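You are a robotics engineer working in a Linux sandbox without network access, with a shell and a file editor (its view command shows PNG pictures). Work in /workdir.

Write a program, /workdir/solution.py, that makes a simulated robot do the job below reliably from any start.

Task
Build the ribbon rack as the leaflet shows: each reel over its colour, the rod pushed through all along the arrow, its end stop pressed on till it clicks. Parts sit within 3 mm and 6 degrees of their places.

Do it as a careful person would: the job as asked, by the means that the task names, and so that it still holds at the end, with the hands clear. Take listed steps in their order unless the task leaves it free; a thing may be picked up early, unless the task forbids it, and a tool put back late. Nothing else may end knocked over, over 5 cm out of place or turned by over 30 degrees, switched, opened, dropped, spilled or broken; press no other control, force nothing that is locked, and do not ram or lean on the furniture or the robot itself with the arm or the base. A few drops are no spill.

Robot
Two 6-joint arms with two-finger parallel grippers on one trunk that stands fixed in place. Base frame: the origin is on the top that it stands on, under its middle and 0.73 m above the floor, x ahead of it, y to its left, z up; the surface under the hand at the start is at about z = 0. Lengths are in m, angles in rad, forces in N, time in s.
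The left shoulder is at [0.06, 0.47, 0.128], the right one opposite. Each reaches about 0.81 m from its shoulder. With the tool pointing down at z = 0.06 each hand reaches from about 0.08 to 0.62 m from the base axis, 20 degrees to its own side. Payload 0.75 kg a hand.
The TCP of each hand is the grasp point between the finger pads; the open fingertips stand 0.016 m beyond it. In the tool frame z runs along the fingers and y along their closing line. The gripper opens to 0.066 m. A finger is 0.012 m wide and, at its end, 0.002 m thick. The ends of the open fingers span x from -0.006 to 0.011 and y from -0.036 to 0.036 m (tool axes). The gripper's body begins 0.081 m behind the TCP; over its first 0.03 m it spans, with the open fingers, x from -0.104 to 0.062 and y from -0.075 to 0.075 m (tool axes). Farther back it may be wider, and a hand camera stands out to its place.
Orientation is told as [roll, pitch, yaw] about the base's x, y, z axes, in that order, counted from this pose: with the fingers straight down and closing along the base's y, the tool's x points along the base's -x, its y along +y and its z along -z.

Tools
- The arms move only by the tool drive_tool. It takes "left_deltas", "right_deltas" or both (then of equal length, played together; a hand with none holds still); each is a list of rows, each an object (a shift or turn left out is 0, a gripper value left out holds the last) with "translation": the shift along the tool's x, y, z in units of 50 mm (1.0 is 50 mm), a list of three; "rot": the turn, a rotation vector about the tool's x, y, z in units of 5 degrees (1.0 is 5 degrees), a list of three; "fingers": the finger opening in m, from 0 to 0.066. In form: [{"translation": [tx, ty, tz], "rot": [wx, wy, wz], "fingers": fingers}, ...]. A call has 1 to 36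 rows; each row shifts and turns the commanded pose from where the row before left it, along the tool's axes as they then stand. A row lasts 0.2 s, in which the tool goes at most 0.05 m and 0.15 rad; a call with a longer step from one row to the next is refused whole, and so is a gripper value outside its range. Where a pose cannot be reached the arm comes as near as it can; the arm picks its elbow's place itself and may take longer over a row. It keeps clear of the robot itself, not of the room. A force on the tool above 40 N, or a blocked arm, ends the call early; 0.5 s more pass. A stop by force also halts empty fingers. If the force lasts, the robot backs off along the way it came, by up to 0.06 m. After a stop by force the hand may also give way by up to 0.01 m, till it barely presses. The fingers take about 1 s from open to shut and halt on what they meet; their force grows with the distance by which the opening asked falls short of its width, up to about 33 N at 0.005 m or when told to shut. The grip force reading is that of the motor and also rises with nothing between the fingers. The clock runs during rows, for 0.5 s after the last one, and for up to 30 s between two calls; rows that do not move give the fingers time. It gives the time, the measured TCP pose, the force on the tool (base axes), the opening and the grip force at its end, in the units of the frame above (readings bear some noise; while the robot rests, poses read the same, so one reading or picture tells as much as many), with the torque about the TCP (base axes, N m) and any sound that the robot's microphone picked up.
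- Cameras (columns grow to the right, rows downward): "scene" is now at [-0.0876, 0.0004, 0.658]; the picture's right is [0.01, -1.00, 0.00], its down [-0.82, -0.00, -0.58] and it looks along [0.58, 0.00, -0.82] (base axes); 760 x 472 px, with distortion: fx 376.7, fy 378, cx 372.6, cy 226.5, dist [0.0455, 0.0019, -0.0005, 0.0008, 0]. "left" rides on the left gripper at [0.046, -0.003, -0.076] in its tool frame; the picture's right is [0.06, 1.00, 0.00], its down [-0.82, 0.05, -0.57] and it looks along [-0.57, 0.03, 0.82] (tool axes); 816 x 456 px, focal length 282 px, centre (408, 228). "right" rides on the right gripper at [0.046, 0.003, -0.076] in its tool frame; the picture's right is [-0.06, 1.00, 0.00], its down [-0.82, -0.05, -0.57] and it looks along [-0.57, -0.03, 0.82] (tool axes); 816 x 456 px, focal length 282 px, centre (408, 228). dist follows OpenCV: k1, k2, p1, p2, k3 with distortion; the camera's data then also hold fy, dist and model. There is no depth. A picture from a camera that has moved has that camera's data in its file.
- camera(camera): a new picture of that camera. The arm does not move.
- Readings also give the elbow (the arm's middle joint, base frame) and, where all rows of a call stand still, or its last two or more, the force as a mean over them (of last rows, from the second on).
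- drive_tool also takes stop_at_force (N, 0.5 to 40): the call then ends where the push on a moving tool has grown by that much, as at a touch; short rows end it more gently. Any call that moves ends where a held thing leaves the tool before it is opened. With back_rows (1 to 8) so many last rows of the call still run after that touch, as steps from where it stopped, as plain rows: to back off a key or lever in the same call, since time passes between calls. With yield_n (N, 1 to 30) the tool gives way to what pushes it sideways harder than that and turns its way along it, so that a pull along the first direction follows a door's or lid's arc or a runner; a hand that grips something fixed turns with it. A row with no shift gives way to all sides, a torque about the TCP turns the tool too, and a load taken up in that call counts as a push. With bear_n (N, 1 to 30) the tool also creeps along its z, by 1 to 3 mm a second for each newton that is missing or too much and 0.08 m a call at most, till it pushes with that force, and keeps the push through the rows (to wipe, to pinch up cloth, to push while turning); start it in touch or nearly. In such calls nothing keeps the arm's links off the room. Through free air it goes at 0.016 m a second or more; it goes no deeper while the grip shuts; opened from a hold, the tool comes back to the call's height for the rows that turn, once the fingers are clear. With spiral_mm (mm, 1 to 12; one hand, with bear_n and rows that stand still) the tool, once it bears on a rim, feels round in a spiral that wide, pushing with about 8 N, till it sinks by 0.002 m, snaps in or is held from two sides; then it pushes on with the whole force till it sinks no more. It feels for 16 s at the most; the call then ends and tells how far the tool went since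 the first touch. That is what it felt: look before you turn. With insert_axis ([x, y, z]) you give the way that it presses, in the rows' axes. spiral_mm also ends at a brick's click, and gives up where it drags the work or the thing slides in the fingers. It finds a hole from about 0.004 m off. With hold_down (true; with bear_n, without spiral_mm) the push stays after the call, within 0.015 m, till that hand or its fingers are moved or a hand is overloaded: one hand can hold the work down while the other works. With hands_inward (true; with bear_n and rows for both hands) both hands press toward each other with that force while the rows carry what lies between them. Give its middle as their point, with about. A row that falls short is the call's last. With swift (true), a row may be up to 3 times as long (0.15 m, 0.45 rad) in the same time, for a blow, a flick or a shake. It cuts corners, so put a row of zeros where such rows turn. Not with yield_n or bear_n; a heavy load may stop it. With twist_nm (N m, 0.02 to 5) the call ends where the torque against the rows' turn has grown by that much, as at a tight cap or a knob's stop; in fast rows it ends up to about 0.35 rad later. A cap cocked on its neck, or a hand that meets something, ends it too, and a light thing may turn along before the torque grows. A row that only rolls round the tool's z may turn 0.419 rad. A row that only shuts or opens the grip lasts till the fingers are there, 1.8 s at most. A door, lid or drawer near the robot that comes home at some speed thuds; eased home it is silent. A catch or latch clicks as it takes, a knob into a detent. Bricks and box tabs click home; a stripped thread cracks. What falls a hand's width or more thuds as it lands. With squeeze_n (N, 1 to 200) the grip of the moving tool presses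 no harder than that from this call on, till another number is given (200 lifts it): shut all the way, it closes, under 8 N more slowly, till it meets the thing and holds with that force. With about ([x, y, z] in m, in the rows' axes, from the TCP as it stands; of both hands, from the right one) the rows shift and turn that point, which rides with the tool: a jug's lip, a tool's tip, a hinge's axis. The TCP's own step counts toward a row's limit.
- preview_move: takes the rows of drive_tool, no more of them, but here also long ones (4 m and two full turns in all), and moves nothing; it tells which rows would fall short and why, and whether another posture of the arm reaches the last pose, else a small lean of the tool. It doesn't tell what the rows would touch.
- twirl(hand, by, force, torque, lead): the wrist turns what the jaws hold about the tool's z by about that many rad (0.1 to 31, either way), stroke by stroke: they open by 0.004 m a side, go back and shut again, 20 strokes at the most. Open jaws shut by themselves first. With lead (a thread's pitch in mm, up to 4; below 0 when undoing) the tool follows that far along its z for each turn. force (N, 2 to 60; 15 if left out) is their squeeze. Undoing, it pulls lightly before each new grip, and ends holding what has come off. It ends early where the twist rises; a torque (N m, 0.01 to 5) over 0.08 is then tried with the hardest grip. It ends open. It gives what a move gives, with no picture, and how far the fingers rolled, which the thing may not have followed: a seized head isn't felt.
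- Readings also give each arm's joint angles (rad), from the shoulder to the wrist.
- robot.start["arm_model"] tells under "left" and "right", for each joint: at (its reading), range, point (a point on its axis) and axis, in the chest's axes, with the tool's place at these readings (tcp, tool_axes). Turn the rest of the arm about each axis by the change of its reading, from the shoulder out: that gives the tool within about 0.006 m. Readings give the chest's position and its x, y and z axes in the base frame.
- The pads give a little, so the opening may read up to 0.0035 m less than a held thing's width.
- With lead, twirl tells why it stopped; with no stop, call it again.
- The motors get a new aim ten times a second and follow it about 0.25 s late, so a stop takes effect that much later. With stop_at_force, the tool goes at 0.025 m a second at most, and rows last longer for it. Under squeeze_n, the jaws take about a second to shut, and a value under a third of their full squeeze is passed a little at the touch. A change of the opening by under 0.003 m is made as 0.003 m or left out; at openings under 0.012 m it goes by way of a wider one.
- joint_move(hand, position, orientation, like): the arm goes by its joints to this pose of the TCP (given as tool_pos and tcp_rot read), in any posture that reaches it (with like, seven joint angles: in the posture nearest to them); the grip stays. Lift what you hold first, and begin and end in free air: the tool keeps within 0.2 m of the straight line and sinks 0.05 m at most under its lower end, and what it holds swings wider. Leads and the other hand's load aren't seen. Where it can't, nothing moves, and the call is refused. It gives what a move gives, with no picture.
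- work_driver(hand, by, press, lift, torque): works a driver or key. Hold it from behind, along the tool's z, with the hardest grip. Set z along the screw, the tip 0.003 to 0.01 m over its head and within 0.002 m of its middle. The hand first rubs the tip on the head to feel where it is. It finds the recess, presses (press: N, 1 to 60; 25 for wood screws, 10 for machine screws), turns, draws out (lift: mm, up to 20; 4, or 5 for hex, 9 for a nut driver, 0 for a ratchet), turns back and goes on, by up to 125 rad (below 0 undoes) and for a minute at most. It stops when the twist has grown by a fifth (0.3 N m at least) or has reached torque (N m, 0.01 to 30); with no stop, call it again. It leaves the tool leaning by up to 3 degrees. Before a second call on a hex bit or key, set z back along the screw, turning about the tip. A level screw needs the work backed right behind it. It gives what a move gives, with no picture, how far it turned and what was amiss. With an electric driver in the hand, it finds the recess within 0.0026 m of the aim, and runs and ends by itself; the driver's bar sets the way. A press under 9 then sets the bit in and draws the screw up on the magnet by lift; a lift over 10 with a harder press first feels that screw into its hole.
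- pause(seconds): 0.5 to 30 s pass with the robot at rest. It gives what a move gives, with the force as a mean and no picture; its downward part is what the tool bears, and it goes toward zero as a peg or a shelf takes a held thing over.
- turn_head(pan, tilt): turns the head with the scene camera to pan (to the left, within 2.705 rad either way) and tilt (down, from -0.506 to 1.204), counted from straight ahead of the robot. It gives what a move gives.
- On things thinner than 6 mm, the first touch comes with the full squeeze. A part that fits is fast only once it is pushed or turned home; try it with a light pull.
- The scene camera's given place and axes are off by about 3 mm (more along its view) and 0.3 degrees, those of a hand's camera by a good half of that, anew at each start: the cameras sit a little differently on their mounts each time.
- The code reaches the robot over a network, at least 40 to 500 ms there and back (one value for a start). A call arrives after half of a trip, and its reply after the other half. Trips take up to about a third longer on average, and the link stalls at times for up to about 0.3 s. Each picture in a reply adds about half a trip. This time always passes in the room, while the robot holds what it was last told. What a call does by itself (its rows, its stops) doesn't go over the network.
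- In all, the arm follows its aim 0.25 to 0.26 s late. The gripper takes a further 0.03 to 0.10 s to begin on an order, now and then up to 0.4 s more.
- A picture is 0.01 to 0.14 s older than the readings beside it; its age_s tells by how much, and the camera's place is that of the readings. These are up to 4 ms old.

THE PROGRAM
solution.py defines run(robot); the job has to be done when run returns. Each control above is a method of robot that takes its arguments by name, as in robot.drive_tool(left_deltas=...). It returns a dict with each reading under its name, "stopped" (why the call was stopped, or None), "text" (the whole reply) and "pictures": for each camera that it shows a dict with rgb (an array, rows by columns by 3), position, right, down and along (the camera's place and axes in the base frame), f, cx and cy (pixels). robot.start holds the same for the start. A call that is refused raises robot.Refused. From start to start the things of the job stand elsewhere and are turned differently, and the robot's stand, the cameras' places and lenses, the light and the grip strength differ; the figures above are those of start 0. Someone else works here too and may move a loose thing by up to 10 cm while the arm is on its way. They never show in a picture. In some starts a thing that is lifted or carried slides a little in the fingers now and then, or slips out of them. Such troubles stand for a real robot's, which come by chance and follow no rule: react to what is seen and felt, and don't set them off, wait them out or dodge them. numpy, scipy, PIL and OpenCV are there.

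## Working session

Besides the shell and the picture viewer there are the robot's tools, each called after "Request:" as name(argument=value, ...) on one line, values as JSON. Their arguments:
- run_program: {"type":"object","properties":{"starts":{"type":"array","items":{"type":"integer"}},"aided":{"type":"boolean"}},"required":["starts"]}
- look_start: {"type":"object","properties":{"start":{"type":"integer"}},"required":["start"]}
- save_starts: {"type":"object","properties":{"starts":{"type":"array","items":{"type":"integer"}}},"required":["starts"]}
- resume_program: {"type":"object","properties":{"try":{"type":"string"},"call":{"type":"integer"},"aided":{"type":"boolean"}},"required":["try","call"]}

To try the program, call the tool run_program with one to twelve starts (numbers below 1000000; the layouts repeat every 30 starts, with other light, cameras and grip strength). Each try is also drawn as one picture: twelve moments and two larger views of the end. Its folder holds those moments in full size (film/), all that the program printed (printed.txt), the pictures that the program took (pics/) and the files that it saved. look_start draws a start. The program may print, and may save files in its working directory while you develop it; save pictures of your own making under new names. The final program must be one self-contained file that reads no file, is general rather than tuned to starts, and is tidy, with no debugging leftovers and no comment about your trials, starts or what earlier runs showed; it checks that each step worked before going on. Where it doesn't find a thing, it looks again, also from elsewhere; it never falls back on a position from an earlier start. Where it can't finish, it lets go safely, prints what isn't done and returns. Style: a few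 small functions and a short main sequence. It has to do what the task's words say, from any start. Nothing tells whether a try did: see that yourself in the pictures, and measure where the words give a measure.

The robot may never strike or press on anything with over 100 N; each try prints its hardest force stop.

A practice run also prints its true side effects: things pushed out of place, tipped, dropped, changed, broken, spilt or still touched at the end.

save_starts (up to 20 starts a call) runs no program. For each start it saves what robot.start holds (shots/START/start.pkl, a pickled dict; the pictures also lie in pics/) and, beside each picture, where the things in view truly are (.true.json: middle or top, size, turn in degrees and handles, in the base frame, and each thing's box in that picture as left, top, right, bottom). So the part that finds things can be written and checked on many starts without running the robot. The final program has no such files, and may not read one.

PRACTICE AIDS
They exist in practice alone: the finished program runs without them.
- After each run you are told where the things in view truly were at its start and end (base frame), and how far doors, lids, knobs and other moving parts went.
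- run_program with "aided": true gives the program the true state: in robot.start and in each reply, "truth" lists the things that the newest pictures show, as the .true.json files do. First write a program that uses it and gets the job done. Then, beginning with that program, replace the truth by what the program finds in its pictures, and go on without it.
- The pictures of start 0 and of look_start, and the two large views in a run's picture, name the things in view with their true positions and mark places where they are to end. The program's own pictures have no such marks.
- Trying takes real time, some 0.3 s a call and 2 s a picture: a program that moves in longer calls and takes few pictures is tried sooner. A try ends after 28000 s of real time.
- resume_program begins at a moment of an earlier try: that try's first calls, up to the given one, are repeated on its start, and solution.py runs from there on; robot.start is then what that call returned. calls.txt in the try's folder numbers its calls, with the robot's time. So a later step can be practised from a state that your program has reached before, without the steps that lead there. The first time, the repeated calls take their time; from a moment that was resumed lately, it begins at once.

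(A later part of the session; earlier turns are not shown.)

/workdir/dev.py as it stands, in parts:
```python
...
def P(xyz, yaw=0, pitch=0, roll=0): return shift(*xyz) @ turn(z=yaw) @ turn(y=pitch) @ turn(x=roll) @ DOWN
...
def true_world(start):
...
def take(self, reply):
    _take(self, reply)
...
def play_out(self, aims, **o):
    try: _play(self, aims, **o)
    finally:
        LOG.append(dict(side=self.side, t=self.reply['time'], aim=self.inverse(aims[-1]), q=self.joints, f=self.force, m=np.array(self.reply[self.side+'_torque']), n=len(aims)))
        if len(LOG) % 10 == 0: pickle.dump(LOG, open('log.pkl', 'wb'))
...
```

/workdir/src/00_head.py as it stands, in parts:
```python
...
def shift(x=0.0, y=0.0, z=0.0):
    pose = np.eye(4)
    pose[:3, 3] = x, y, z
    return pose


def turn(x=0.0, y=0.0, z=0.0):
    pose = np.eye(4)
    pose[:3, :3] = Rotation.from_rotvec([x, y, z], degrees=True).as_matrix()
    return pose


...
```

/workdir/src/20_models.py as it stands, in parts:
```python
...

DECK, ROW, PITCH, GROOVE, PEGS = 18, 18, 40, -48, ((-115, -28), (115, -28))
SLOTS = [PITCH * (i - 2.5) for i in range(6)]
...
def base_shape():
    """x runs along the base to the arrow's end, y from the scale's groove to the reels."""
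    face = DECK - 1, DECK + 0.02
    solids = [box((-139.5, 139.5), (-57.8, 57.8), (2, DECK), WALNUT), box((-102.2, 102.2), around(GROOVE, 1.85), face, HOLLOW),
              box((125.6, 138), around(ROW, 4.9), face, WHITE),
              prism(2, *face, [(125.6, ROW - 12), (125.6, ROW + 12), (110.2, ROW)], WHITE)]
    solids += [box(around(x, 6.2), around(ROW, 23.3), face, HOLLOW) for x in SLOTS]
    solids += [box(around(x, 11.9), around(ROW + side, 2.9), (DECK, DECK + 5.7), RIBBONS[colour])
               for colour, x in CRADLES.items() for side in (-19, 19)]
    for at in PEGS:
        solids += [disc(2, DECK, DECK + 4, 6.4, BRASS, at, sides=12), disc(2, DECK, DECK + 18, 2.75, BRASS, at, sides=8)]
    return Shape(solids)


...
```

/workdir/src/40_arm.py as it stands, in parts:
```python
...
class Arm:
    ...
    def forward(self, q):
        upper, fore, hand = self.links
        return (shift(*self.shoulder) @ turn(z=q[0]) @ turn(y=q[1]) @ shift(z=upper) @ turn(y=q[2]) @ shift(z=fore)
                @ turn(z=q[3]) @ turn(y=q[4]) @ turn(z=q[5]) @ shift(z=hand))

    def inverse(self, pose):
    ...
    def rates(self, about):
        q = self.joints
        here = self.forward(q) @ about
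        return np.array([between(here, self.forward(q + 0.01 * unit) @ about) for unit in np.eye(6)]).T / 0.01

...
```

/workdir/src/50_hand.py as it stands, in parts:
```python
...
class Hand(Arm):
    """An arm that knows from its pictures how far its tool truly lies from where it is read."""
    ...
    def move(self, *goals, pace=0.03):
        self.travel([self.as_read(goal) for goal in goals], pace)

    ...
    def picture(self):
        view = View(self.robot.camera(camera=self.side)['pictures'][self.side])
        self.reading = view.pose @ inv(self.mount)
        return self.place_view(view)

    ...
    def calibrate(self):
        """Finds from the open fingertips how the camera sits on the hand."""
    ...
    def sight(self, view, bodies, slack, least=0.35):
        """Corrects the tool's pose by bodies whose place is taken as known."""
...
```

View /workdir/start0/pics/000_scene.png

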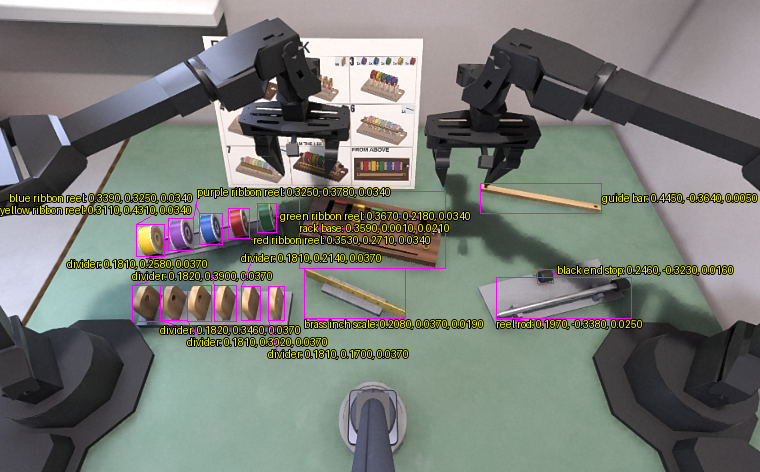

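```bash
cd /workdir; ls v | head -80; ls runs/014_start25; cat t12.py | head -60; cat runs/019_start25/printed.txt | head -80; nproc; free -g
```

```text
a.png
b.png
divposes.pkl
sc0.png
sc1.png
sc2.png
sc3.png
sc4.png
sc5.png
calls.txt
d000_at.png
d001_above.png
d002_down.png
d003_over.png
d004_in.png
d005_in2.png
d006_open.png
d007_clear.png
film
film.png
log.pkl
pics
printed.txt
solution.py
from dev import *
class Rb: pass
def truth(s):
    tr=json.load(open(glob.glob(f'shots/{s}/pics/*scene.true.json')[0]))
    return tr if isinstance(tr,list) else tr.get('things',tr)
if __name__=='__main__':
  for s in range(30):
    st=pickle.load(open(f'shots/{s}/start.pkl','rb')); rb=Rb(); rb.start=st
    T=things({'truth':truth(s)}); base=flat(T['rack base'][0]); rev=heading(base)>0
    if rev: base=base@turn(z=180)
    out=[]
    for side,yaw in (('left',0),('right',180)):
        A=Arm(rb,side); row=[]
        for x in (-100,-60,-20,20,60,100):
            seat=base@shift(x*MM,(-1 if rev else 1)*ROW*MM,0.002)
            best=[min(A.room(seat@shift(z=h)@shift(z=.03)@turn(z=yaw)@turn(y=p)@DOWN) for h in (0,.075)) for p in (0,-15,-30)]
            row.append('/'.join('%d'%max(b,0) for b in best))
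        out.append(' '.join('%8s'%r for r in row))
    A=Arm(rb,'left'); D=sorted(T['divider'],key=lambda t:-t['centre'][1]); d=flat(D[0]); 
    if abs(heading(d)+90)>90: d=d@turn(z=180)
    pk='/'.join('%d'%min(A.room(d@shift(z=h+.036)@turn(y=p)@DOWN) for h in (0,.075)) for p in (0,-15,-30))
    print('%2d'%s, '%4d'%heading(base), out[0][:45], '|', out[1][9:36], '|', len(D), d[:2,3].round(2), '%d'%heading(d), pk)
start [ 0.13 -0.13 -0.2  -0.36  0.1   0.5 ] F [-0.3 -1.7  4.1] M [0.18, 0.12, 0.16] p [269.1 100.7  26.3]
[[ 0.369  0.209  0.   ]
 [-0.042  0.093 -0.422]
 [-0.156  0.347 -0.298]
 [ 0.09   0.012  0.029]
 [-0.007  0.191 -0.056]
 [ 0.     0.     0.   ]]
0 [ 0.14 -0.19 -0.17  0.12 -0.39  0.06] F [0.1 1.3 3.6] M [0.12, 0.08, 0.07] p [268.3 102.1  23.3]
1 [ 0.11 -0.23 -0.03  0.31 -0.42 -0.31] F [-0.7  1.9  3.1] M [0.17, 0.07, 0.1] p [268.5 101.5  21.6]
2 [ 0.13 -0.22  0.06  0.32 -0.55 -0.21] F [-1.9  1.6  6.5] M [0.24, 0.13, 0.1] p [268.6 101.3  20. ]
3 [ 0.16  0.01  0.15  0.3  -0.73 -0.38] F [-2.9  3.9 11. ] M [0.26, 0.19, 0.11] p [268.9 100.9  20. ]
4 [ 0.15  0.28  0.18  0.42 -0.84 -0.7 ] F [-3.3  3.3 12.4] M [0.33, 0.18, 0.13] p [269.1 100.6  20. ]
5 [ 0.21  0.52  0.25  0.34 -1.06 -0.49] F [-3.8  4.7 15.7] M [0.36, 0.25, 0.09] p [269.2 100.3  19.9]
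6 [ 0.21  0.76  0.33  0.55 -1.27 -0.81] F [-5.3  7.2 20.6] M [0.4, 0.26, 0.08] p [269.3 100.   19.8]
7 [ 0.29  1.01  0.36  0.31 -1.41 -0.65] F [-7.5 10.4 23.7] M [0.45, 0.32, 0.06] p [269.5  99.6  19.8]
j0 0.4 [ 0.62  1.04  0.27  0.39 -1.17 -0.88] F [-8.6  9.9 26. ] M [0.56, 0.21, -0.02] p [269.6  99.6  19.7]
j0 0.8 [ 0.96  1.05  0.29  0.7  -1.19 -1.18] F [-10.9  11.9  26.1] M [0.56, 0.21, 0.0] p [269.6  99.7  19.7]
j0 0.0 [ 0.16  1.03  0.31  0.7  -1.2  -1.18] F [-9.  14.9 25.4] M [0.33, 0.22, -0.08] p [269.6  99.6  19.7]
j0 -0.4 [-0.23  1.02  0.33  0.7  -1.21 -1.17] F [-7.5 12.4 25. ] M [0.44, 0.24, 0.0] p [269.6  99.5  19.7]
j0 -0.8 [-0.63  1.02  0.39  0.75 -1.26 -1.23] F [-6.7 11.6 23.9] M [0.5, 0.24, 0.1] p [269.7  99.3  19.9]
j0 0.0 [ 0.15  1.03  0.36  0.79 -1.23 -1.33] F [-7.9  9.9 24.7] M [0.53, 0.21, -0.01] p [269.7  99.4  19.9]
j3 1.0 [ 0.33  1.05  0.2   0.81 -1.08 -0.98] F [-8.6 10.6 28.1] M [0.58, 0.38, 0.1] p [269.6  99.3  19.9]
j3 2.0 [ 0.53  0.96  0.06  0.07 -0.63  0.15] F [-6.9  7.7 21.7] M [0.44, 0.27, 0.1] p [270.3  98.3  19.8]
j3 0.0 [ 0.17  0.96  0.17 -0.38 -0.46 -0.9 ] F [-7.  11.5 20.9] M [0.15, 0.08, -0.16] p [270.7  98.2  19.7]
j3 -1.0 [-0.1   1.03  0.21 -0.26 -0.39 -0.67] F [-6.2 10.7 23.4] M [0.46, 0.11, -0.09] p [271.   98.4  20. ]
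j3 -2.0 [-0.37  1.04  0.32 -0.06 -0.38 -0.95] F [-4.1  9.8 19.4] M [0.09, 0.07, -0.12] p [271.3  98.5  20. ]
j3 0.0 [-0.01  0.99  0.28  0.42 -0.54 -0.34] F [-6.2  8.6 21.5] M [0.24, 0.26, 0.02] p [271.   98.3  20. ]
j5 1.0 [ 0.1   0.98  0.24 -0.07 -0.5   0.33] F [-4.6  5.5 20.9] M [0.37, 0.22, 0.16] p [270.9  98.1  20. ]
j5 2.0 [ 0.18  0.97  0.22 -0.39 -0.51  0.77] F [-4.1  5.9 21.4] M [0.41, 0.22, 0.15] p [270.8  98.   20. ]
j5 0.0 [ 0.13  0.96  0.21 -0.25 -0.47 -0.5 ] F [-3.9  7.2 23.4] M [0.35, 0.19, -0.03] p [270.9  98.1  19.9]
up [ 0.02  0.45  0.04 -0.41  0.26 -0.05] F [-3.5  3.6 12.8] M [0.29, 0.0, -0.04] p [270.9  98.1  20. ]
up [-0.12 -0.06 -0.06 -0.29  0.82  0.23] F [0.  0.3 4.3] M [-0.25, -0.14, -0.13] p [271.   98.2  20.2]
up [-0.09 -0.6   0.   -0.22  0.65  0.37] F [ 0.7 -3.1  1. ] M [-0.28, -0.1, -0.08] p [270.5  99.2  20.3]
up [-0.07 -1.07 -0.11 -0.1   0.48  0.2 ] F [ 1.5 -2.  -2.1] M [-0.24, -0.09, -0.07] p [269.6 101.1  20.1]
up [-0.04 -1.45 -0.34 -0.12  0.34  0.33] F [ 1.6 -3.7 -5.4] M [-0.18, -0.09, -0.1] p [268.5 103.4  20. ]
up [-0.03 -1.66 -0.57  0.02  0.3   0.09] F [ 0.4 -1.3 -6.4] M [-0.21, -0.09, -0.12] p [267.5 105.2  21.1]
start [-0.08 -0.23  0.24  0.03 -0.5  -0.09] F [ 1.5 -0.8  3.1] M [0.06, 0.19, -0.01] p [449.6 300.7  27.4]
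[[ 0.169  0.39  -0.   ]
 [-0.092  0.04  -0.425]
 [-0.326  0.141 -0.255]
 [ 0.068  0.158 -0.   ]
 [-0.183  0.079  0.002]
 [ 0.     0.    -0.   ]]
0 [-0.06 -0.37  0.34 -0.04 -0.61 -0.04] F [ 0.2 -0.3  4. ] M [0.08, 0.23, 0.0] p [449.6 300.8  24.8]
1 [-0.11 -0.27  0.22  0.03 -0.44 -0.12] F [ 1.1 -0.5  3.2] M [0.08, 0.19, 0.01] p [449.7 300.9  23. ]
2 [-0.06 -0.21  0.27  0.   -0.49 -0.07] F [ 1.5 -0.6  4. ] M [0.06, 0.19, 0.01] p [449.8 300.6  21.6]
3 [-0.08 -0.4   0.34  0.   -0.37 -0.08] F [ 0.9 -0.5  4.4] M [0.12, 0.23, 0.01] p [450.3 300.5  18.5]
4 [-0.05 -0.36  0.36  0.   -0.43 -0.05] F [ 1.6 -1.1  3.5] M [0.09, 0.22, 0.01] p [450.2 300.3  16.9]
5 [-0.05 -0.21  0.44  0.   -0.67 -0.05] F [-0.1  0.  10.3] M [0.1, 0.27, 0.02] p [450.2 300.3  16.4]
6 [-0.05 -0.07  0.55  0.   -0.92 -0.06] F [-0.9 -0.2 14.1] M [0.1, 0.33, 0.01] p [450.3 300.3  15.9]
7 [-0.05  0.13  0.65  0.   -1.21 -0.06] F [-1.3  1.1 18.8] M [0.17, 0.39, -0.04] p [450.3 300.3  15.8]
8 [-0.04  0.45  0.56 -0.02 -1.27 -0.03] F [-2.6  1.1 20.3] M [0.13, 0.37, 0.01] p [450.2 300.3  15.8]
9 [-0.02  0.72  0.56 -0.07 -1.43  0.02] F [-2.9  1.9 22.8] M [0.17, 0.37, 0.0] p [450.2 300.3  15.8]
j0 0.4 [ 0.37  0.72  0.55 -0.07 -1.43  0.01] F [-6.7  1.7 21.7] M [0.24, 0.26, -0.07] p [450.2 300.4  15.8]
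j0 0.8 [ 0.76  0.72  0.54 -0.07 -1.41 -0.01] F [-8.1  1.  23.7] M [0.21, 0.36, -0.12] p [450.2 300.5  15.7]
j0 0.0 [-0.08  0.75  0.51  0.05 -1.37 -0.11] F [-6.5  2.  22.4] M [0.18, 0.33, 0.01] p [450.2 300.4  15.8]
j0 -0.4 [-0.47  0.74  0.52  0.05 -1.37 -0.1 ] F [-8.9  4.4 22.1] M [0.03, 0.2, 0.07] p [450.2 300.3  15.8]
j0 -0.8 [-0.81  0.7   0.57 -0.07 -1.42  0.03] F [-4.6  4.2 24.1] M [0.18, 0.4, 0.02] p [450.2 300.2  15.7]
j0 0.0 [-0.01  0.77  0.45 -0.13 -1.27  0.06] F [-6.3  1.6 23.1] M [0.16, 0.22, -0.04] p [450.2 300.4  15.7]
j3 1.0 [ 0.17  0.84  0.35  0.45 -1.14  0.07] F [-5.4  0.3 22.8] M [0.09, 0.45, 0.05] p [450.1 300.3  15.8]
j3 2.0 [ 0.55  0.83  0.34  0.56 -1.13  0.14] F [-5.5 -0.3 20.6] M [0.05, 0.4, 0.1] p [450.  300.1  15.7]
j3 0.0 [ 0.11  0.83  0.38 -0.4  -1.16 -0.25] F [-6.8  2.  21.9] M [0.24, 0.32, -0.09] p [450.2 300.3  15.8]
j3 -1.0 [-0.31  0.9   0.26 -0.43 -0.95 -0.27] F [-4.1  2.9 23.4] M [0.33, 0.35, -0.13] p [450.4 300.5  15.8]
j3 -2.0 [-0.62  0.88  0.3  -0.67 -1.01 -0.26] F [-4.2  3.4 21.3] M [0.32, 0.27, -0.16] p [450.5 300.6  15.9]
j3 0.0 [-0.06  0.89  0.27 -0.02 -0.98  0.35] F [-3.2  1.8 21.2] M [0.12, 0.39, 0.03] p [450.3 300.4  15.8]
j5 1.0 [-0.08  0.9   0.25  0.05 -0.95  0.61] F [-4.8  3.7 22.2] M [0.19, 0.35, 0.08] p [450.3 300.4  15.8]
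j5 2.0 [-0.03  0.91  0.24 -0.1  -0.94  0.6 ] F [-8.1  4.1 21.2] M [0.1, 0.24, 0.08] p [450.3 300.4  15.8]
j5 0.0 [-0.07  0.9   0.26  0.04 -0.96 -0.27] F [-8.1  3.6 21.1] M [0.14, 0.28, -0.1] p [450.3 300.3  15.8]
up [-0.02  0.46  0.1  -0.08 -0.41 -0.03] F [-3.   2.1 15.7] M [-0.06, 0.0, -0.02] p [450.3 300.3  15.9]
up [-0.02  0.07 -0.1  -0.08  0.18 -0.03] F [-2.7  1.8  8.2] M [-0.11, -0.19, -0.07] p [450.3 300.3  16.1]
up [-0.   -0.26 -0.38 -0.14  0.34  0.07] F [-3.9  2.4  1.4] M [-0.06, -0.2, -0.02] p [448.6 301.1  16.4]
up [-0.   -0.66 -0.62 -0.06  0.38  0.02] F [-6.8  2.1 -1.1] M [-0.1, -0.2, 0.0] p [446.6 301.7  16.4]
up [-0.04 -1.08 -0.69 -0.04  0.13 -0.02] F [-3.8  1.9 -3.4] M [-0.12, -0.17, 0.0] p [444.8 302.7  17. ]
up [-0.01 -1.42 -0.54 -0.08  0.12  0.02] F [-2.9  0.5 -3.7] M [-0.11, -0.23, 0.0] p [445.1 302.5  19.1]
2
               total        used        free      shared  buff/cache   available
Mem:               3           0           3           0           0           3
Swap:              0           0           0
```

```bash
cd /workdir; sed -i 's/^DECK, ROW, PITCH, GROOVE, PEGS = 18,/DECK, ROW, PITCH, GROOVE, PEGS = 22,/; s/box((-139.5, 139.5), (-57.8, 57.8), (2, DECK), WALNUT)/box((-139.5, 139.5), (-57.8, 57.8), (DECK - 16, DECK), WALNUT)/' src/20_models.py
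cat > solution.py <<'E'
import sys; sys.path.insert(0,'/workdir')
from dev import *
def run(robot):
    W = true_world(robot.start); world = list(W.values())
    L, R = Hand(robot, 'left', world), Hand(robot, 'right', world)
    for a, y in ((L, .3), (R, -.3)):
        a.take(robot.joint_move(hand=a.side, position=[.3, y, .2], orientation=[0, 0, 0])); a.aim = P([.3, y, .2])
        a.calibrate()
    base = W['base']
    G = shift(z=.033) @ turn(z=90) @ turn(y=-25) @ DOWN
    goal = base.pose @ shift(-.06, .018, .035) @ G
    L.move(shift(z=.07) @ goal, goal)
    v = L.picture(); L.sight(v, [base], FIRST_LOOK)
    L.move(shift(z=.04) @ goal, goal)
    v = L.picture(); L.sight(v, [base], NEXT_LOOK)
    f = lambda x: ' '.join('%6.2f' % k for k in x)
    def go(q, n=1):
        a = L.inverse(L.aim); L.play_out([L.forward(a + (q-a)*(k+1)/n) for k in range(n)])
    print('q', f(L.joints)); print(L.rates(np.eye(4))[:3]*1000)
    for j, step, n in ((0, .06, 14), (2, .12, 16), (1, .15, 18)):
        a0 = L.inverse(L.aim)
        for way in (-1, 1):
            for k in range(n):
                a = L.inverse(L.aim); q = L.joints; a[j] += way*step; go(a)
                print('J%d' % (j+1), way, 'moved', f(L.joints-q), ' lag %.2f' % (L.joints-a)[j])
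            v = L.picture(); L.sight(v, [base], NEXT_LOOK)
    for name, back, n in (('123', [.6,-2.6,-1.5,0,0,0], 4), ('123 slow', [.6,-2.6,-1.5,0,0,0], 10), ('2', [0,-2.8,0,0,0,0], 4), ('13', [.6,0,-1.6,0,0,0], 4)):
        a0 = L.inverse(L.aim); back = np.array(back); out = []
        for k in range(8):
            L.play_out([L.forward(a0+back*s) for s in [.5, 1, 1, 1] + list(np.linspace(1, 0, n+1)[1:])])
            out.append(np.r_[L.joints-a0, L.reading[:3,3]*1000]); print(name, f(out[-1]))
        print('   std', f(np.std(out[1:], 0)))
        v = L.picture(); L.sight(v, [base], NEXT_LOOK)
E
```

```text
(no output)
```

Request:
run_program(starts=[0], aided=true)

```text
start 0: the program ran to its end; ended at 199 s after 146 calls; force stops 0; side effects: none; picture: runs/020_start0/film.png
truly, at the start (base frame, m): rack base middle [0.359, 0.001, 0.021], turned -104.0 degrees; divider middle [0.182, 0.39, 0.037], turned -90.0 degrees; divider middle [0.182, 0.346, 0.037], turned -90.0 degrees; divider middle [0.181, 0.302, 0.037], turned -90.0 degrees; divider middle [0.181, 0.258, 0.037], turned -90.0 degrees; divider middle [0.181, 0.214, 0.037], turned -90.0 degrees; divider middle [0.181, 0.17, 0.037], turned -90.0 degrees; red ribbon reel middle [0.353, 0.271, 0.034], turned 15.0 degrees; yellow ribbon reel middle [0.311, 0.431, 0.034], turned 15.0 degrees; green ribbon reel middle [0.367, 0.218, 0.034], turned 15.0 degrees; blue ribbon reel middle [0.339, 0.325, 0.034], turned 15.0 degrees; purple ribbon reel middle [0.325, 0.378, 0.034], turned 15.0 degrees; reel rod middle [0.197, -0.338, 0.025], turned 15.0 degrees; guide bar middle [0.445, -0.364, 0.005], turned 76.0 degrees; brass inch scale middle [0.208, 0.037, 0.019],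 turned -114.0 degrees; black end stop middle [0.246, -0.323, 0.016], turned -165.0 degrees
truly, at the end (base frame, m): rack base middle [0.359, 0.001, 0.021], turned -104.0 degrees; divider middle [0.182, 0.39, 0.037], turned -90.0 degrees; divider middle [0.182, 0.346, 0.037], turned -90.0 degrees; divider middle [0.181, 0.302, 0.037], turned -90.0 degrees; divider middle [0.181, 0.258, 0.037], turned -90.0 degrees; divider middle [0.181, 0.214, 0.037], turned -90.0 degrees; divider middle [0.181, 0.17, 0.037], turned -90.0 degrees; red ribbon reel middle [0.353, 0.271, 0.034], turned 15.0 degrees; yellow ribbon reel middle [0.311, 0.431, 0.034], turned 15.0 degrees; green ribbon reel middle [0.367, 0.218, 0.034], turned 15.0 degrees; blue ribbon reel middle [0.339, 0.325, 0.034], turned 15.0 degrees; purple ribbon reel middle [0.325, 0.378, 0.034], turned 15.0 degrees; reel rod middle [0.197, -0.338, 0.025], turned 15.0 degrees; guide bar middle [0.445, -0.364, 0.005], turned 76.0 degrees; brass inch scale middle [0.208, 0.037, 0.019], turned -114.0 degrees; black end stop middle [0.246, -0.323, 0.016], turned -165.0 degrees
-0.26  -0.25   0.18 392.90  54.00  69.80
123   0.23  -0.00   0.16  -0.22   0.09   0.13 392.30  54.00  71.30
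123   0.20   0.08   0.53  -0.22  -0.40   0.23 391.50  54.00  68.70
123   0.02   0.31  -0.33  -0.14   0.62  -0.16 391.60  52.70  70.90
123   0.14   0.25  -0.15  -0.42   0.13   0.09 391.90  52.30  70.60
123  -0.08   0.03   0.43  -0.04  -0.11  -0.30 389.90  53.00  69.70
   std   0.14   0.13   0.31   0.11   0.30   0.23   1.11   0.66   0.80
sight left base 0.84 1087 [-0.1 -0.1 0.2 -0.0 0.0 0.0]
123 slow   0.01   0.22   0.17   0.01  -0.17  -0.37 391.40  52.40  69.60
123 slow  -0.14  -0.03   0.47   0.08  -0.16  -0.57 389.70  52.70  70.20
123 slow  -0.11   0.00   0.40   0.09  -0.08  -0.43 390.10  52.90  70.30
123 slow   0.05   0.23   0.28  -0.16   0.12  -0.38 390.70  53.90  68.50
123 slow   0.03   0.10   0.30  -0.12  -0.13  -0.28 390.90  53.00  69.80
123 slow   0.16   0.17   0.06  -0.36  -0.20  -0.11 392.00  52.30  70.40
123 slow   0.05   0.38   0.04  -0.38   0.16  -0.21 390.70  52.90  68.20
123 slow   0.02   0.03  -0.03  -0.25   0.24  -0.19 391.10  52.50  72.00
   std   0.10   0.14   0.18   0.18   0.16   0.15   0.68   0.47   1.18
sight left base 0.86 1141 [-0.2 -0.1 -0.3 -0.0 0.1 -0.0]
2   0.05   0.18   0.42  -0.35  -0.24  -0.08 390.20  53.10  68.20
2  -0.06   0.08   0.40  -0.10  -0.11  -0.61 390.00  53.00  69.40
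2   0.00   0.23   0.37  -0.41   0.13   0.07 389.50  53.80  67.70
2   0.02   0.08   0.44  -0.44  -0.01   0.03 389.60  53.60  68.80
2   0.03   0.36   0.34  -0.34   0.19  -0.19 389.80  54.20  66.70
2   0.02   0.24   0.35  -0.45   0.19  -0.10 389.50  54.00  67.60
2   0.04   0.20   0.11  -0.27   0.46   0.10 390.50  54.10  69.30
2   0.10   0.27   0.04  -0.53   0.15   0.21 390.80  52.90  69.10
   std   0.04   0.10   0.14   0.13   0.17   0.25   0.47   0.48   0.96
sight left base 0.85 1072 [0.2 0.1 0.2 0.0 -0.1 -0.0]
13   0.33   0.44  -0.27  -0.52   0.56   0.19 392.80  54.30  69.10
13   0.28   0.51  -0.22  -0.26   0.28  -0.14 393.20  53.70  68.60
13   0.38   0.59  -0.94  -0.72   0.76   0.16 394.30  52.30  71.30
13   0.44   0.62  -0.39  -0.61   0.68   0.12 393.50  54.90  67.90
13   0.51   0.63  -0.49  -0.53   0.48   0.17 394.70  54.30  68.70
13   0.33   0.61  -0.19  -0.42   0.46   0.16 392.80  54.60  67.20
13   0.42   0.62  -0.18  -0.37   0.29   0.01 393.80  54.70  67.30
13   0.32   0.60  -0.21  -0.24   0.39  -0.05 393.30  54.40  67.60
   std   0.07   0.04   0.25   0.17   0.17   0.12   0.61   0.83   1.31
sight left base 0.85 1075 [0.2 0.1 -0.1 -0.0 0.0 0.0]
```

```bash
cd /workdir; head -125 runs/020_start0/printed.txt
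```

```text
sight left base 0.82 974 [-0.7 -2.0 -1.3 0.5 -0.2 -2.5]
sight left base 0.85 1098 [-0.2 -0.1 -0.1 0.0 0.0 -0.0]
q -57.81  38.73  73.68  21.98  50.86 -57.76
[[-5.466  4.538  5.714 -2.287  1.859  0.   ]
 [ 7.159  0.925  3.842  1.442  2.949 -0.   ]
 [ 2.375  8.079  3.765 -0.    -0.     0.   ]]
J1 -1 moved  -0.03  -0.03   0.24  -0.06  -0.18   0.24  lag 0.08
J1 -1 moved   0.00   0.02   0.02   0.01  -0.03  -0.01  lag 0.14
J1 -1 moved  -0.02   0.03   0.01   0.02  -0.03  -0.04  lag 0.18
J1 -1 moved  -0.01   0.03   0.06   0.03  -0.07  -0.05  lag 0.23
J1 -1 moved  -0.16  -0.03   0.22   0.07  -0.06  -0.19  lag 0.14
J1 -1 moved  -0.07   0.03  -0.03   0.02   0.02  -0.07  lag 0.13
J1 -1 moved  -0.04   0.02   0.01   0.02  -0.01  -0.06  lag 0.14
J1 -1 moved  -0.01  -0.06   0.26   0.08  -0.38  -0.01  lag 0.19
J1 -1 moved  -0.00  -0.00   0.07   0.02  -0.06  -0.04  lag 0.25
J1 -1 moved  -0.20   0.10  -0.12  -0.06   0.17   0.07  lag 0.11
J1 -1 moved   0.02  -0.02   0.08  -0.03  -0.10   0.12  lag 0.19
J1 -1 moved  -0.00  -0.00   0.06   0.02  -0.06  -0.04  lag 0.25
J1 -1 moved  -0.08   0.05  -0.03   0.03   0.01  -0.11  lag 0.22
J1 -1 moved  -0.14  -0.05   0.06   0.05   0.04  -0.16  lag 0.14
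sight left base 0.81 1021 [0.5 0.3 0.2 0.1 -0.1 0.0]
J1 1 moved  -0.04  -0.11   0.19  -0.01  -0.05   0.00  lag 0.08
J1 1 moved  -0.01   0.10  -0.19  -0.05   0.26  -0.00  lag 0.01
J1 1 moved   0.01  -0.01   0.04  -0.03  -0.07   0.13  lag -0.04
J1 1 moved  -0.01   0.01   0.01   0.05   0.05   0.06  lag -0.10
J1 1 moved   0.00   0.00   0.00   0.00   0.00   0.00  lag -0.16
J1 1 moved   0.02   0.06  -0.06  -0.01  -0.01   0.03  lag -0.20
J1 1 moved   0.13  -0.01   0.05   0.02  -0.03   0.20  lag -0.12
J1 1 moved   0.00   0.00   0.02   0.00  -0.03  -0.11  lag -0.18
J1 1 moved   0.05  -0.01   0.04  -0.01  -0.04   0.04  lag -0.19
J1 1 moved   0.05  -0.02   0.03  -0.01  -0.03   0.05  lag -0.20
J1 1 moved   0.24   0.07  -0.10  -0.13   0.10   0.31  lag -0.02
J1 1 moved   0.00  -0.01   0.03   0.02  -0.02  -0.27  lag -0.08
J1 1 moved   0.03   0.01   0.03   0.04  -0.00  -0.12  lag -0.11
J1 1 moved   0.09  -0.02   0.01  -0.01  -0.00   0.04  lag -0.08
sight left base 0.84 1013 [-0.3 -0.2 -0.2 -0.1 -0.0 -0.0]
J3 -1 moved  -0.02  -0.06   0.15   0.17  -0.04  -0.05  lag 0.41
J3 -1 moved   0.01  -0.02   0.03   0.00  -0.01   0.00  lag 0.56
J3 -1 moved   0.00   0.01   0.01   0.00  -0.01  -0.01  lag 0.68
J3 -1 moved  -0.01   0.01  -0.03  -0.01   0.03   0.01  lag 0.77
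J3 -1 moved  -0.04   0.02  -0.02   0.10  -0.10  -0.09  lag 0.87
J3 -1 moved   0.04  -0.03  -0.24  -0.09   0.02   0.07  lag 0.75
J3 -1 moved   0.01   0.10  -0.43   0.00   0.10   0.00  lag 0.45
J3 -1 moved   0.02  -0.05  -0.22  -0.17   0.15   0.20  lag 0.35
J3 -1 moved  -0.02   0.07  -0.23  -0.04   0.15   0.06  lag 0.24
J3 -1 moved   0.06  -0.09   0.13  -0.03  -0.63   0.02  lag 0.49
J3 -1 moved  -0.02   0.06  -0.10   0.03   0.09  -0.13  lag 0.51
J3 -1 moved  -0.02  -0.03   0.07   0.15  -0.09  -0.12  lag 0.69
J3 -1 moved   0.00   0.06  -0.16  -0.08   0.25   0.08  lag 0.65
J3 -1 moved  -0.00   0.02  -0.34   0.03   0.23   0.07  lag 0.44
J3 -1 moved   0.03  -0.06  -0.00  -0.12  -0.40  -0.08  lag 0.55
J3 -1 moved   0.00   0.03  -0.04  -0.01   0.01   0.01  lag 0.63
sight left base 0.85 1186 [0.1 0.2 0.1 0.1 0.2 0.0]
J3 1 moved  -0.03  -0.07   0.07  -0.03   0.04   0.03  lag 0.52
J3 1 moved  -0.01   0.02  -0.03  -0.00   0.01  -0.00  lag 0.37
J3 1 moved   0.03  -0.03   0.22  -0.02   0.07   0.18  lag 0.47
J3 1 moved  -0.01   0.07  -0.13  -0.06   0.22   0.05  lag 0.23
J3 1 moved   0.01  -0.01   0.03   0.01  -0.03  -0.01  lag 0.14
J3 1 moved   0.01  -0.01   0.11   0.01  -0.21  -0.03  lag 0.13
J3 1 moved  -0.01  -0.01   0.28   0.07  -0.16  -0.03  lag 0.28
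J3 1 moved  -0.02   0.06   0.19   0.04  -0.07  -0.11  lag 0.35
J3 1 moved   0.00  -0.06   0.13  -0.04   0.19   0.21  lag 0.36
J3 1 moved   0.01  -0.01   0.03   0.01  -0.03  -0.01  lag 0.27
J3 1 moved   0.00   0.02   0.14  -0.02  -0.01   0.02  lag 0.29
J3 1 moved   0.00  -0.02   0.08   0.02  -0.06  -0.03  lag 0.25
J3 1 moved   0.05   0.05  -0.01  -0.06   0.30  -0.04  lag 0.12
J3 1 moved   0.00  -0.00   0.02   0.02  -0.01  -0.18  lag 0.03
J3 1 moved  -0.01   0.03  -0.03   0.07   0.08  -0.26  lag -0.12
J3 1 moved   0.04  -0.07   0.16  -0.06  -0.09   0.10  lag -0.08
sight left base 0.83 1064 [0.0 -0.0 -0.0 -0.1 -0.1 -0.0]
J2 -1 moved  -0.02  -0.06   0.16  -0.12   0.01   0.14  lag 0.94
J2 -1 moved   0.01  -0.00   0.00   0.01   0.12   0.00  lag 1.09
J2 -1 moved  -0.01  -0.01   0.02   0.01  -0.00  -0.01  lag 1.23
J2 -1 moved   0.01  -0.01   0.03   0.02   0.00   0.30  lag 1.37
J2 -1 moved  -0.02  -0.04   0.18   0.09  -0.29  -0.22  lag 1.49
J2 -1 moved  -0.00   0.00   0.02  -0.12   0.04   0.06  lag 1.64
J2 -1 moved  -0.01  -0.03   0.06   0.09   0.08  -0.08  lag 1.76
J2 -1 moved  -0.01  -0.05  -0.01   0.13  -0.09  -0.17  lag 1.86
J2 -1 moved   0.01  -0.03   0.01  -0.01   0.02   0.02  lag 1.98
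J2 -1 moved   0.01  -0.06   0.02  -0.08   0.06   0.07  lag 2.07
J2 -1 moved   0.01  -0.04   0.02  -0.04   0.10   0.04  lag 2.18
J2 -1 moved   0.02  -0.24  -0.01  -0.04   0.28   0.22  lag 2.09
J2 -1 moved   0.01  -0.10  -0.03   0.02  -0.03  -0.02  lag 2.14
J2 -1 moved  -0.04  -0.11  -0.02   0.01  -0.03  -0.11  lag 2.18
J2 -1 moved   0.03  -0.29   0.04   0.02  -0.08   0.04  lag 2.04
J2 -1 moved  -0.03  -0.25  -0.03   0.04  -0.14  -0.07  lag 1.94
J2 -1 moved  -0.00  -0.20   0.11   0.02  -0.07   0.02  lag 1.89
J2 -1 moved  -0.02  -0.02  -0.08   0.01   0.13  -0.10  lag 2.02
sight left base 0.87 1148 [-0.2 -0.2 -0.2 -0.0 0.1 -0.0]
J2 1 moved  -0.00  -0.13   0.23  -0.04  -0.11   0.05  lag 1.83
J2 1 moved  -0.02   0.02  -0.09   0.01  -0.00  -0.00  lag 1.70
J2 1 moved   0.03  -0.02   0.01  -0.01  -0.00   0.04  lag 1.53
J2 1 moved   0.04  -0.03   0.04  -0.01  -0.03   0.04  lag 1.35
J2 1 moved  -0.01  -0.10   0.20   0.02  -0.33  -0.10  lag 1.11
J2 1 moved  -0.01  -0.01   0.05   0.20  -0.02  -0.09  lag 0.95
J2 1 moved   0.04  -0.04   0.08  -0.21  -0.10  -0.05  lag 0.76
J2 1 moved  -0.04   0.03  -0.04   0.09   0.11  -0.09  lag 0.64
J2 1 moved   0.03   0.08  -0.15  -0.15   0.36   0.29  lag 0.57
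J2 1 moved   0.00   0.00   0.00   0.00   0.00   0.00  lag 0.42
J2 1 moved   0.03  -0.01   0.01  -0.11  -0.13   0.15  lag 0.27
J2 1 moved  -0.01   0.06   0.06   0.08  -0.07  -0.20  lag 0.18
J2 1 moved  -0.03   0.12   0.03   0.22  -0.14  -0.31  lag 0.15
J2 1 moved   0.00   0.22   0.06   0.09  -0.26  -0.14  lag 0.22
J2 1 moved  -0.02   0.45  -0.13  -0.23   0.61   0.28  lag 0.51
J2 1 moved  -0.01   0.01  -0.01   0.06  -0.14   0.16  lag 0.38
J2 1 moved   0.02   0.18   0.12   0.04  -0.13  -0.20  lag 0.40
J2 1 moved  -0.02   0.04  -0.02   0.05   0.03  -0.15  lag 0.29
sight left base 0.84 1057 [0.3 0.2 0.2 0.0 -0.1 0.0]
123   0.24   0.27  -0.20  -0.25   0.27   0.24 393.00  53.30  70.70
123   0.33   0.33  -0.19  -0.32   0.01   0.45 393.70  53.00  70.30
123   0.32   0.12   0.27  -0.26  -0.25   0.18 392.90  54.00  69.80
123   0.23  -0.00   0.16  -0.22   0.09   0.13 392.30  54.00  71.30
123   0.20   0.08   0.53  -0.22  -0.40   0.23 391.50  54.00  68.70
123   0.02   0.31  -0.33  -0.14   0.62  -0.16 391.60  52.70  70.90
123   0.14   0.25  -0.15  -0.42   0.13   0.09 391.90  52.30  70.60
123  -0.08   0.03   0.43  -0.04  -0.11  -0.30 389.90  53.00  69.70
   std   0.14   0.13   0.31   0.11   0.30   0.23   1.11   0.66   0.80
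sight left base 0.84 1087 [-0.1 -0.1 0.2 -0.0 0.0 0.0]
123 slow   0.01   0.22   0.17   0.01  -0.17  -0.37 391.40  52.40  69.60
123 slow  -0.14  -0.03   0.47   0.08  -0.16  -0.57 389.70  52.70  70.20
123 slow  -0.11   0.00   0.40   0.09  -0.08  -0.43 390.10  52.90  70.30
123 slow   0.05   0.23   0.28  -0.16   0.12  -0.38 390.70  53.90  68.50
123 slow   0.03   0.10   0.30  -0.12  -0.13  -0.28 390.90  53.00  69.80
123 slow   0.16   0.17   0.06  -0.36  -0.20  -0.11 392.00  52.30  70.40
123 slow   0.05   0.38   0.04  -0.38   0.16  -0.21 390.70  52.90  68.20
```

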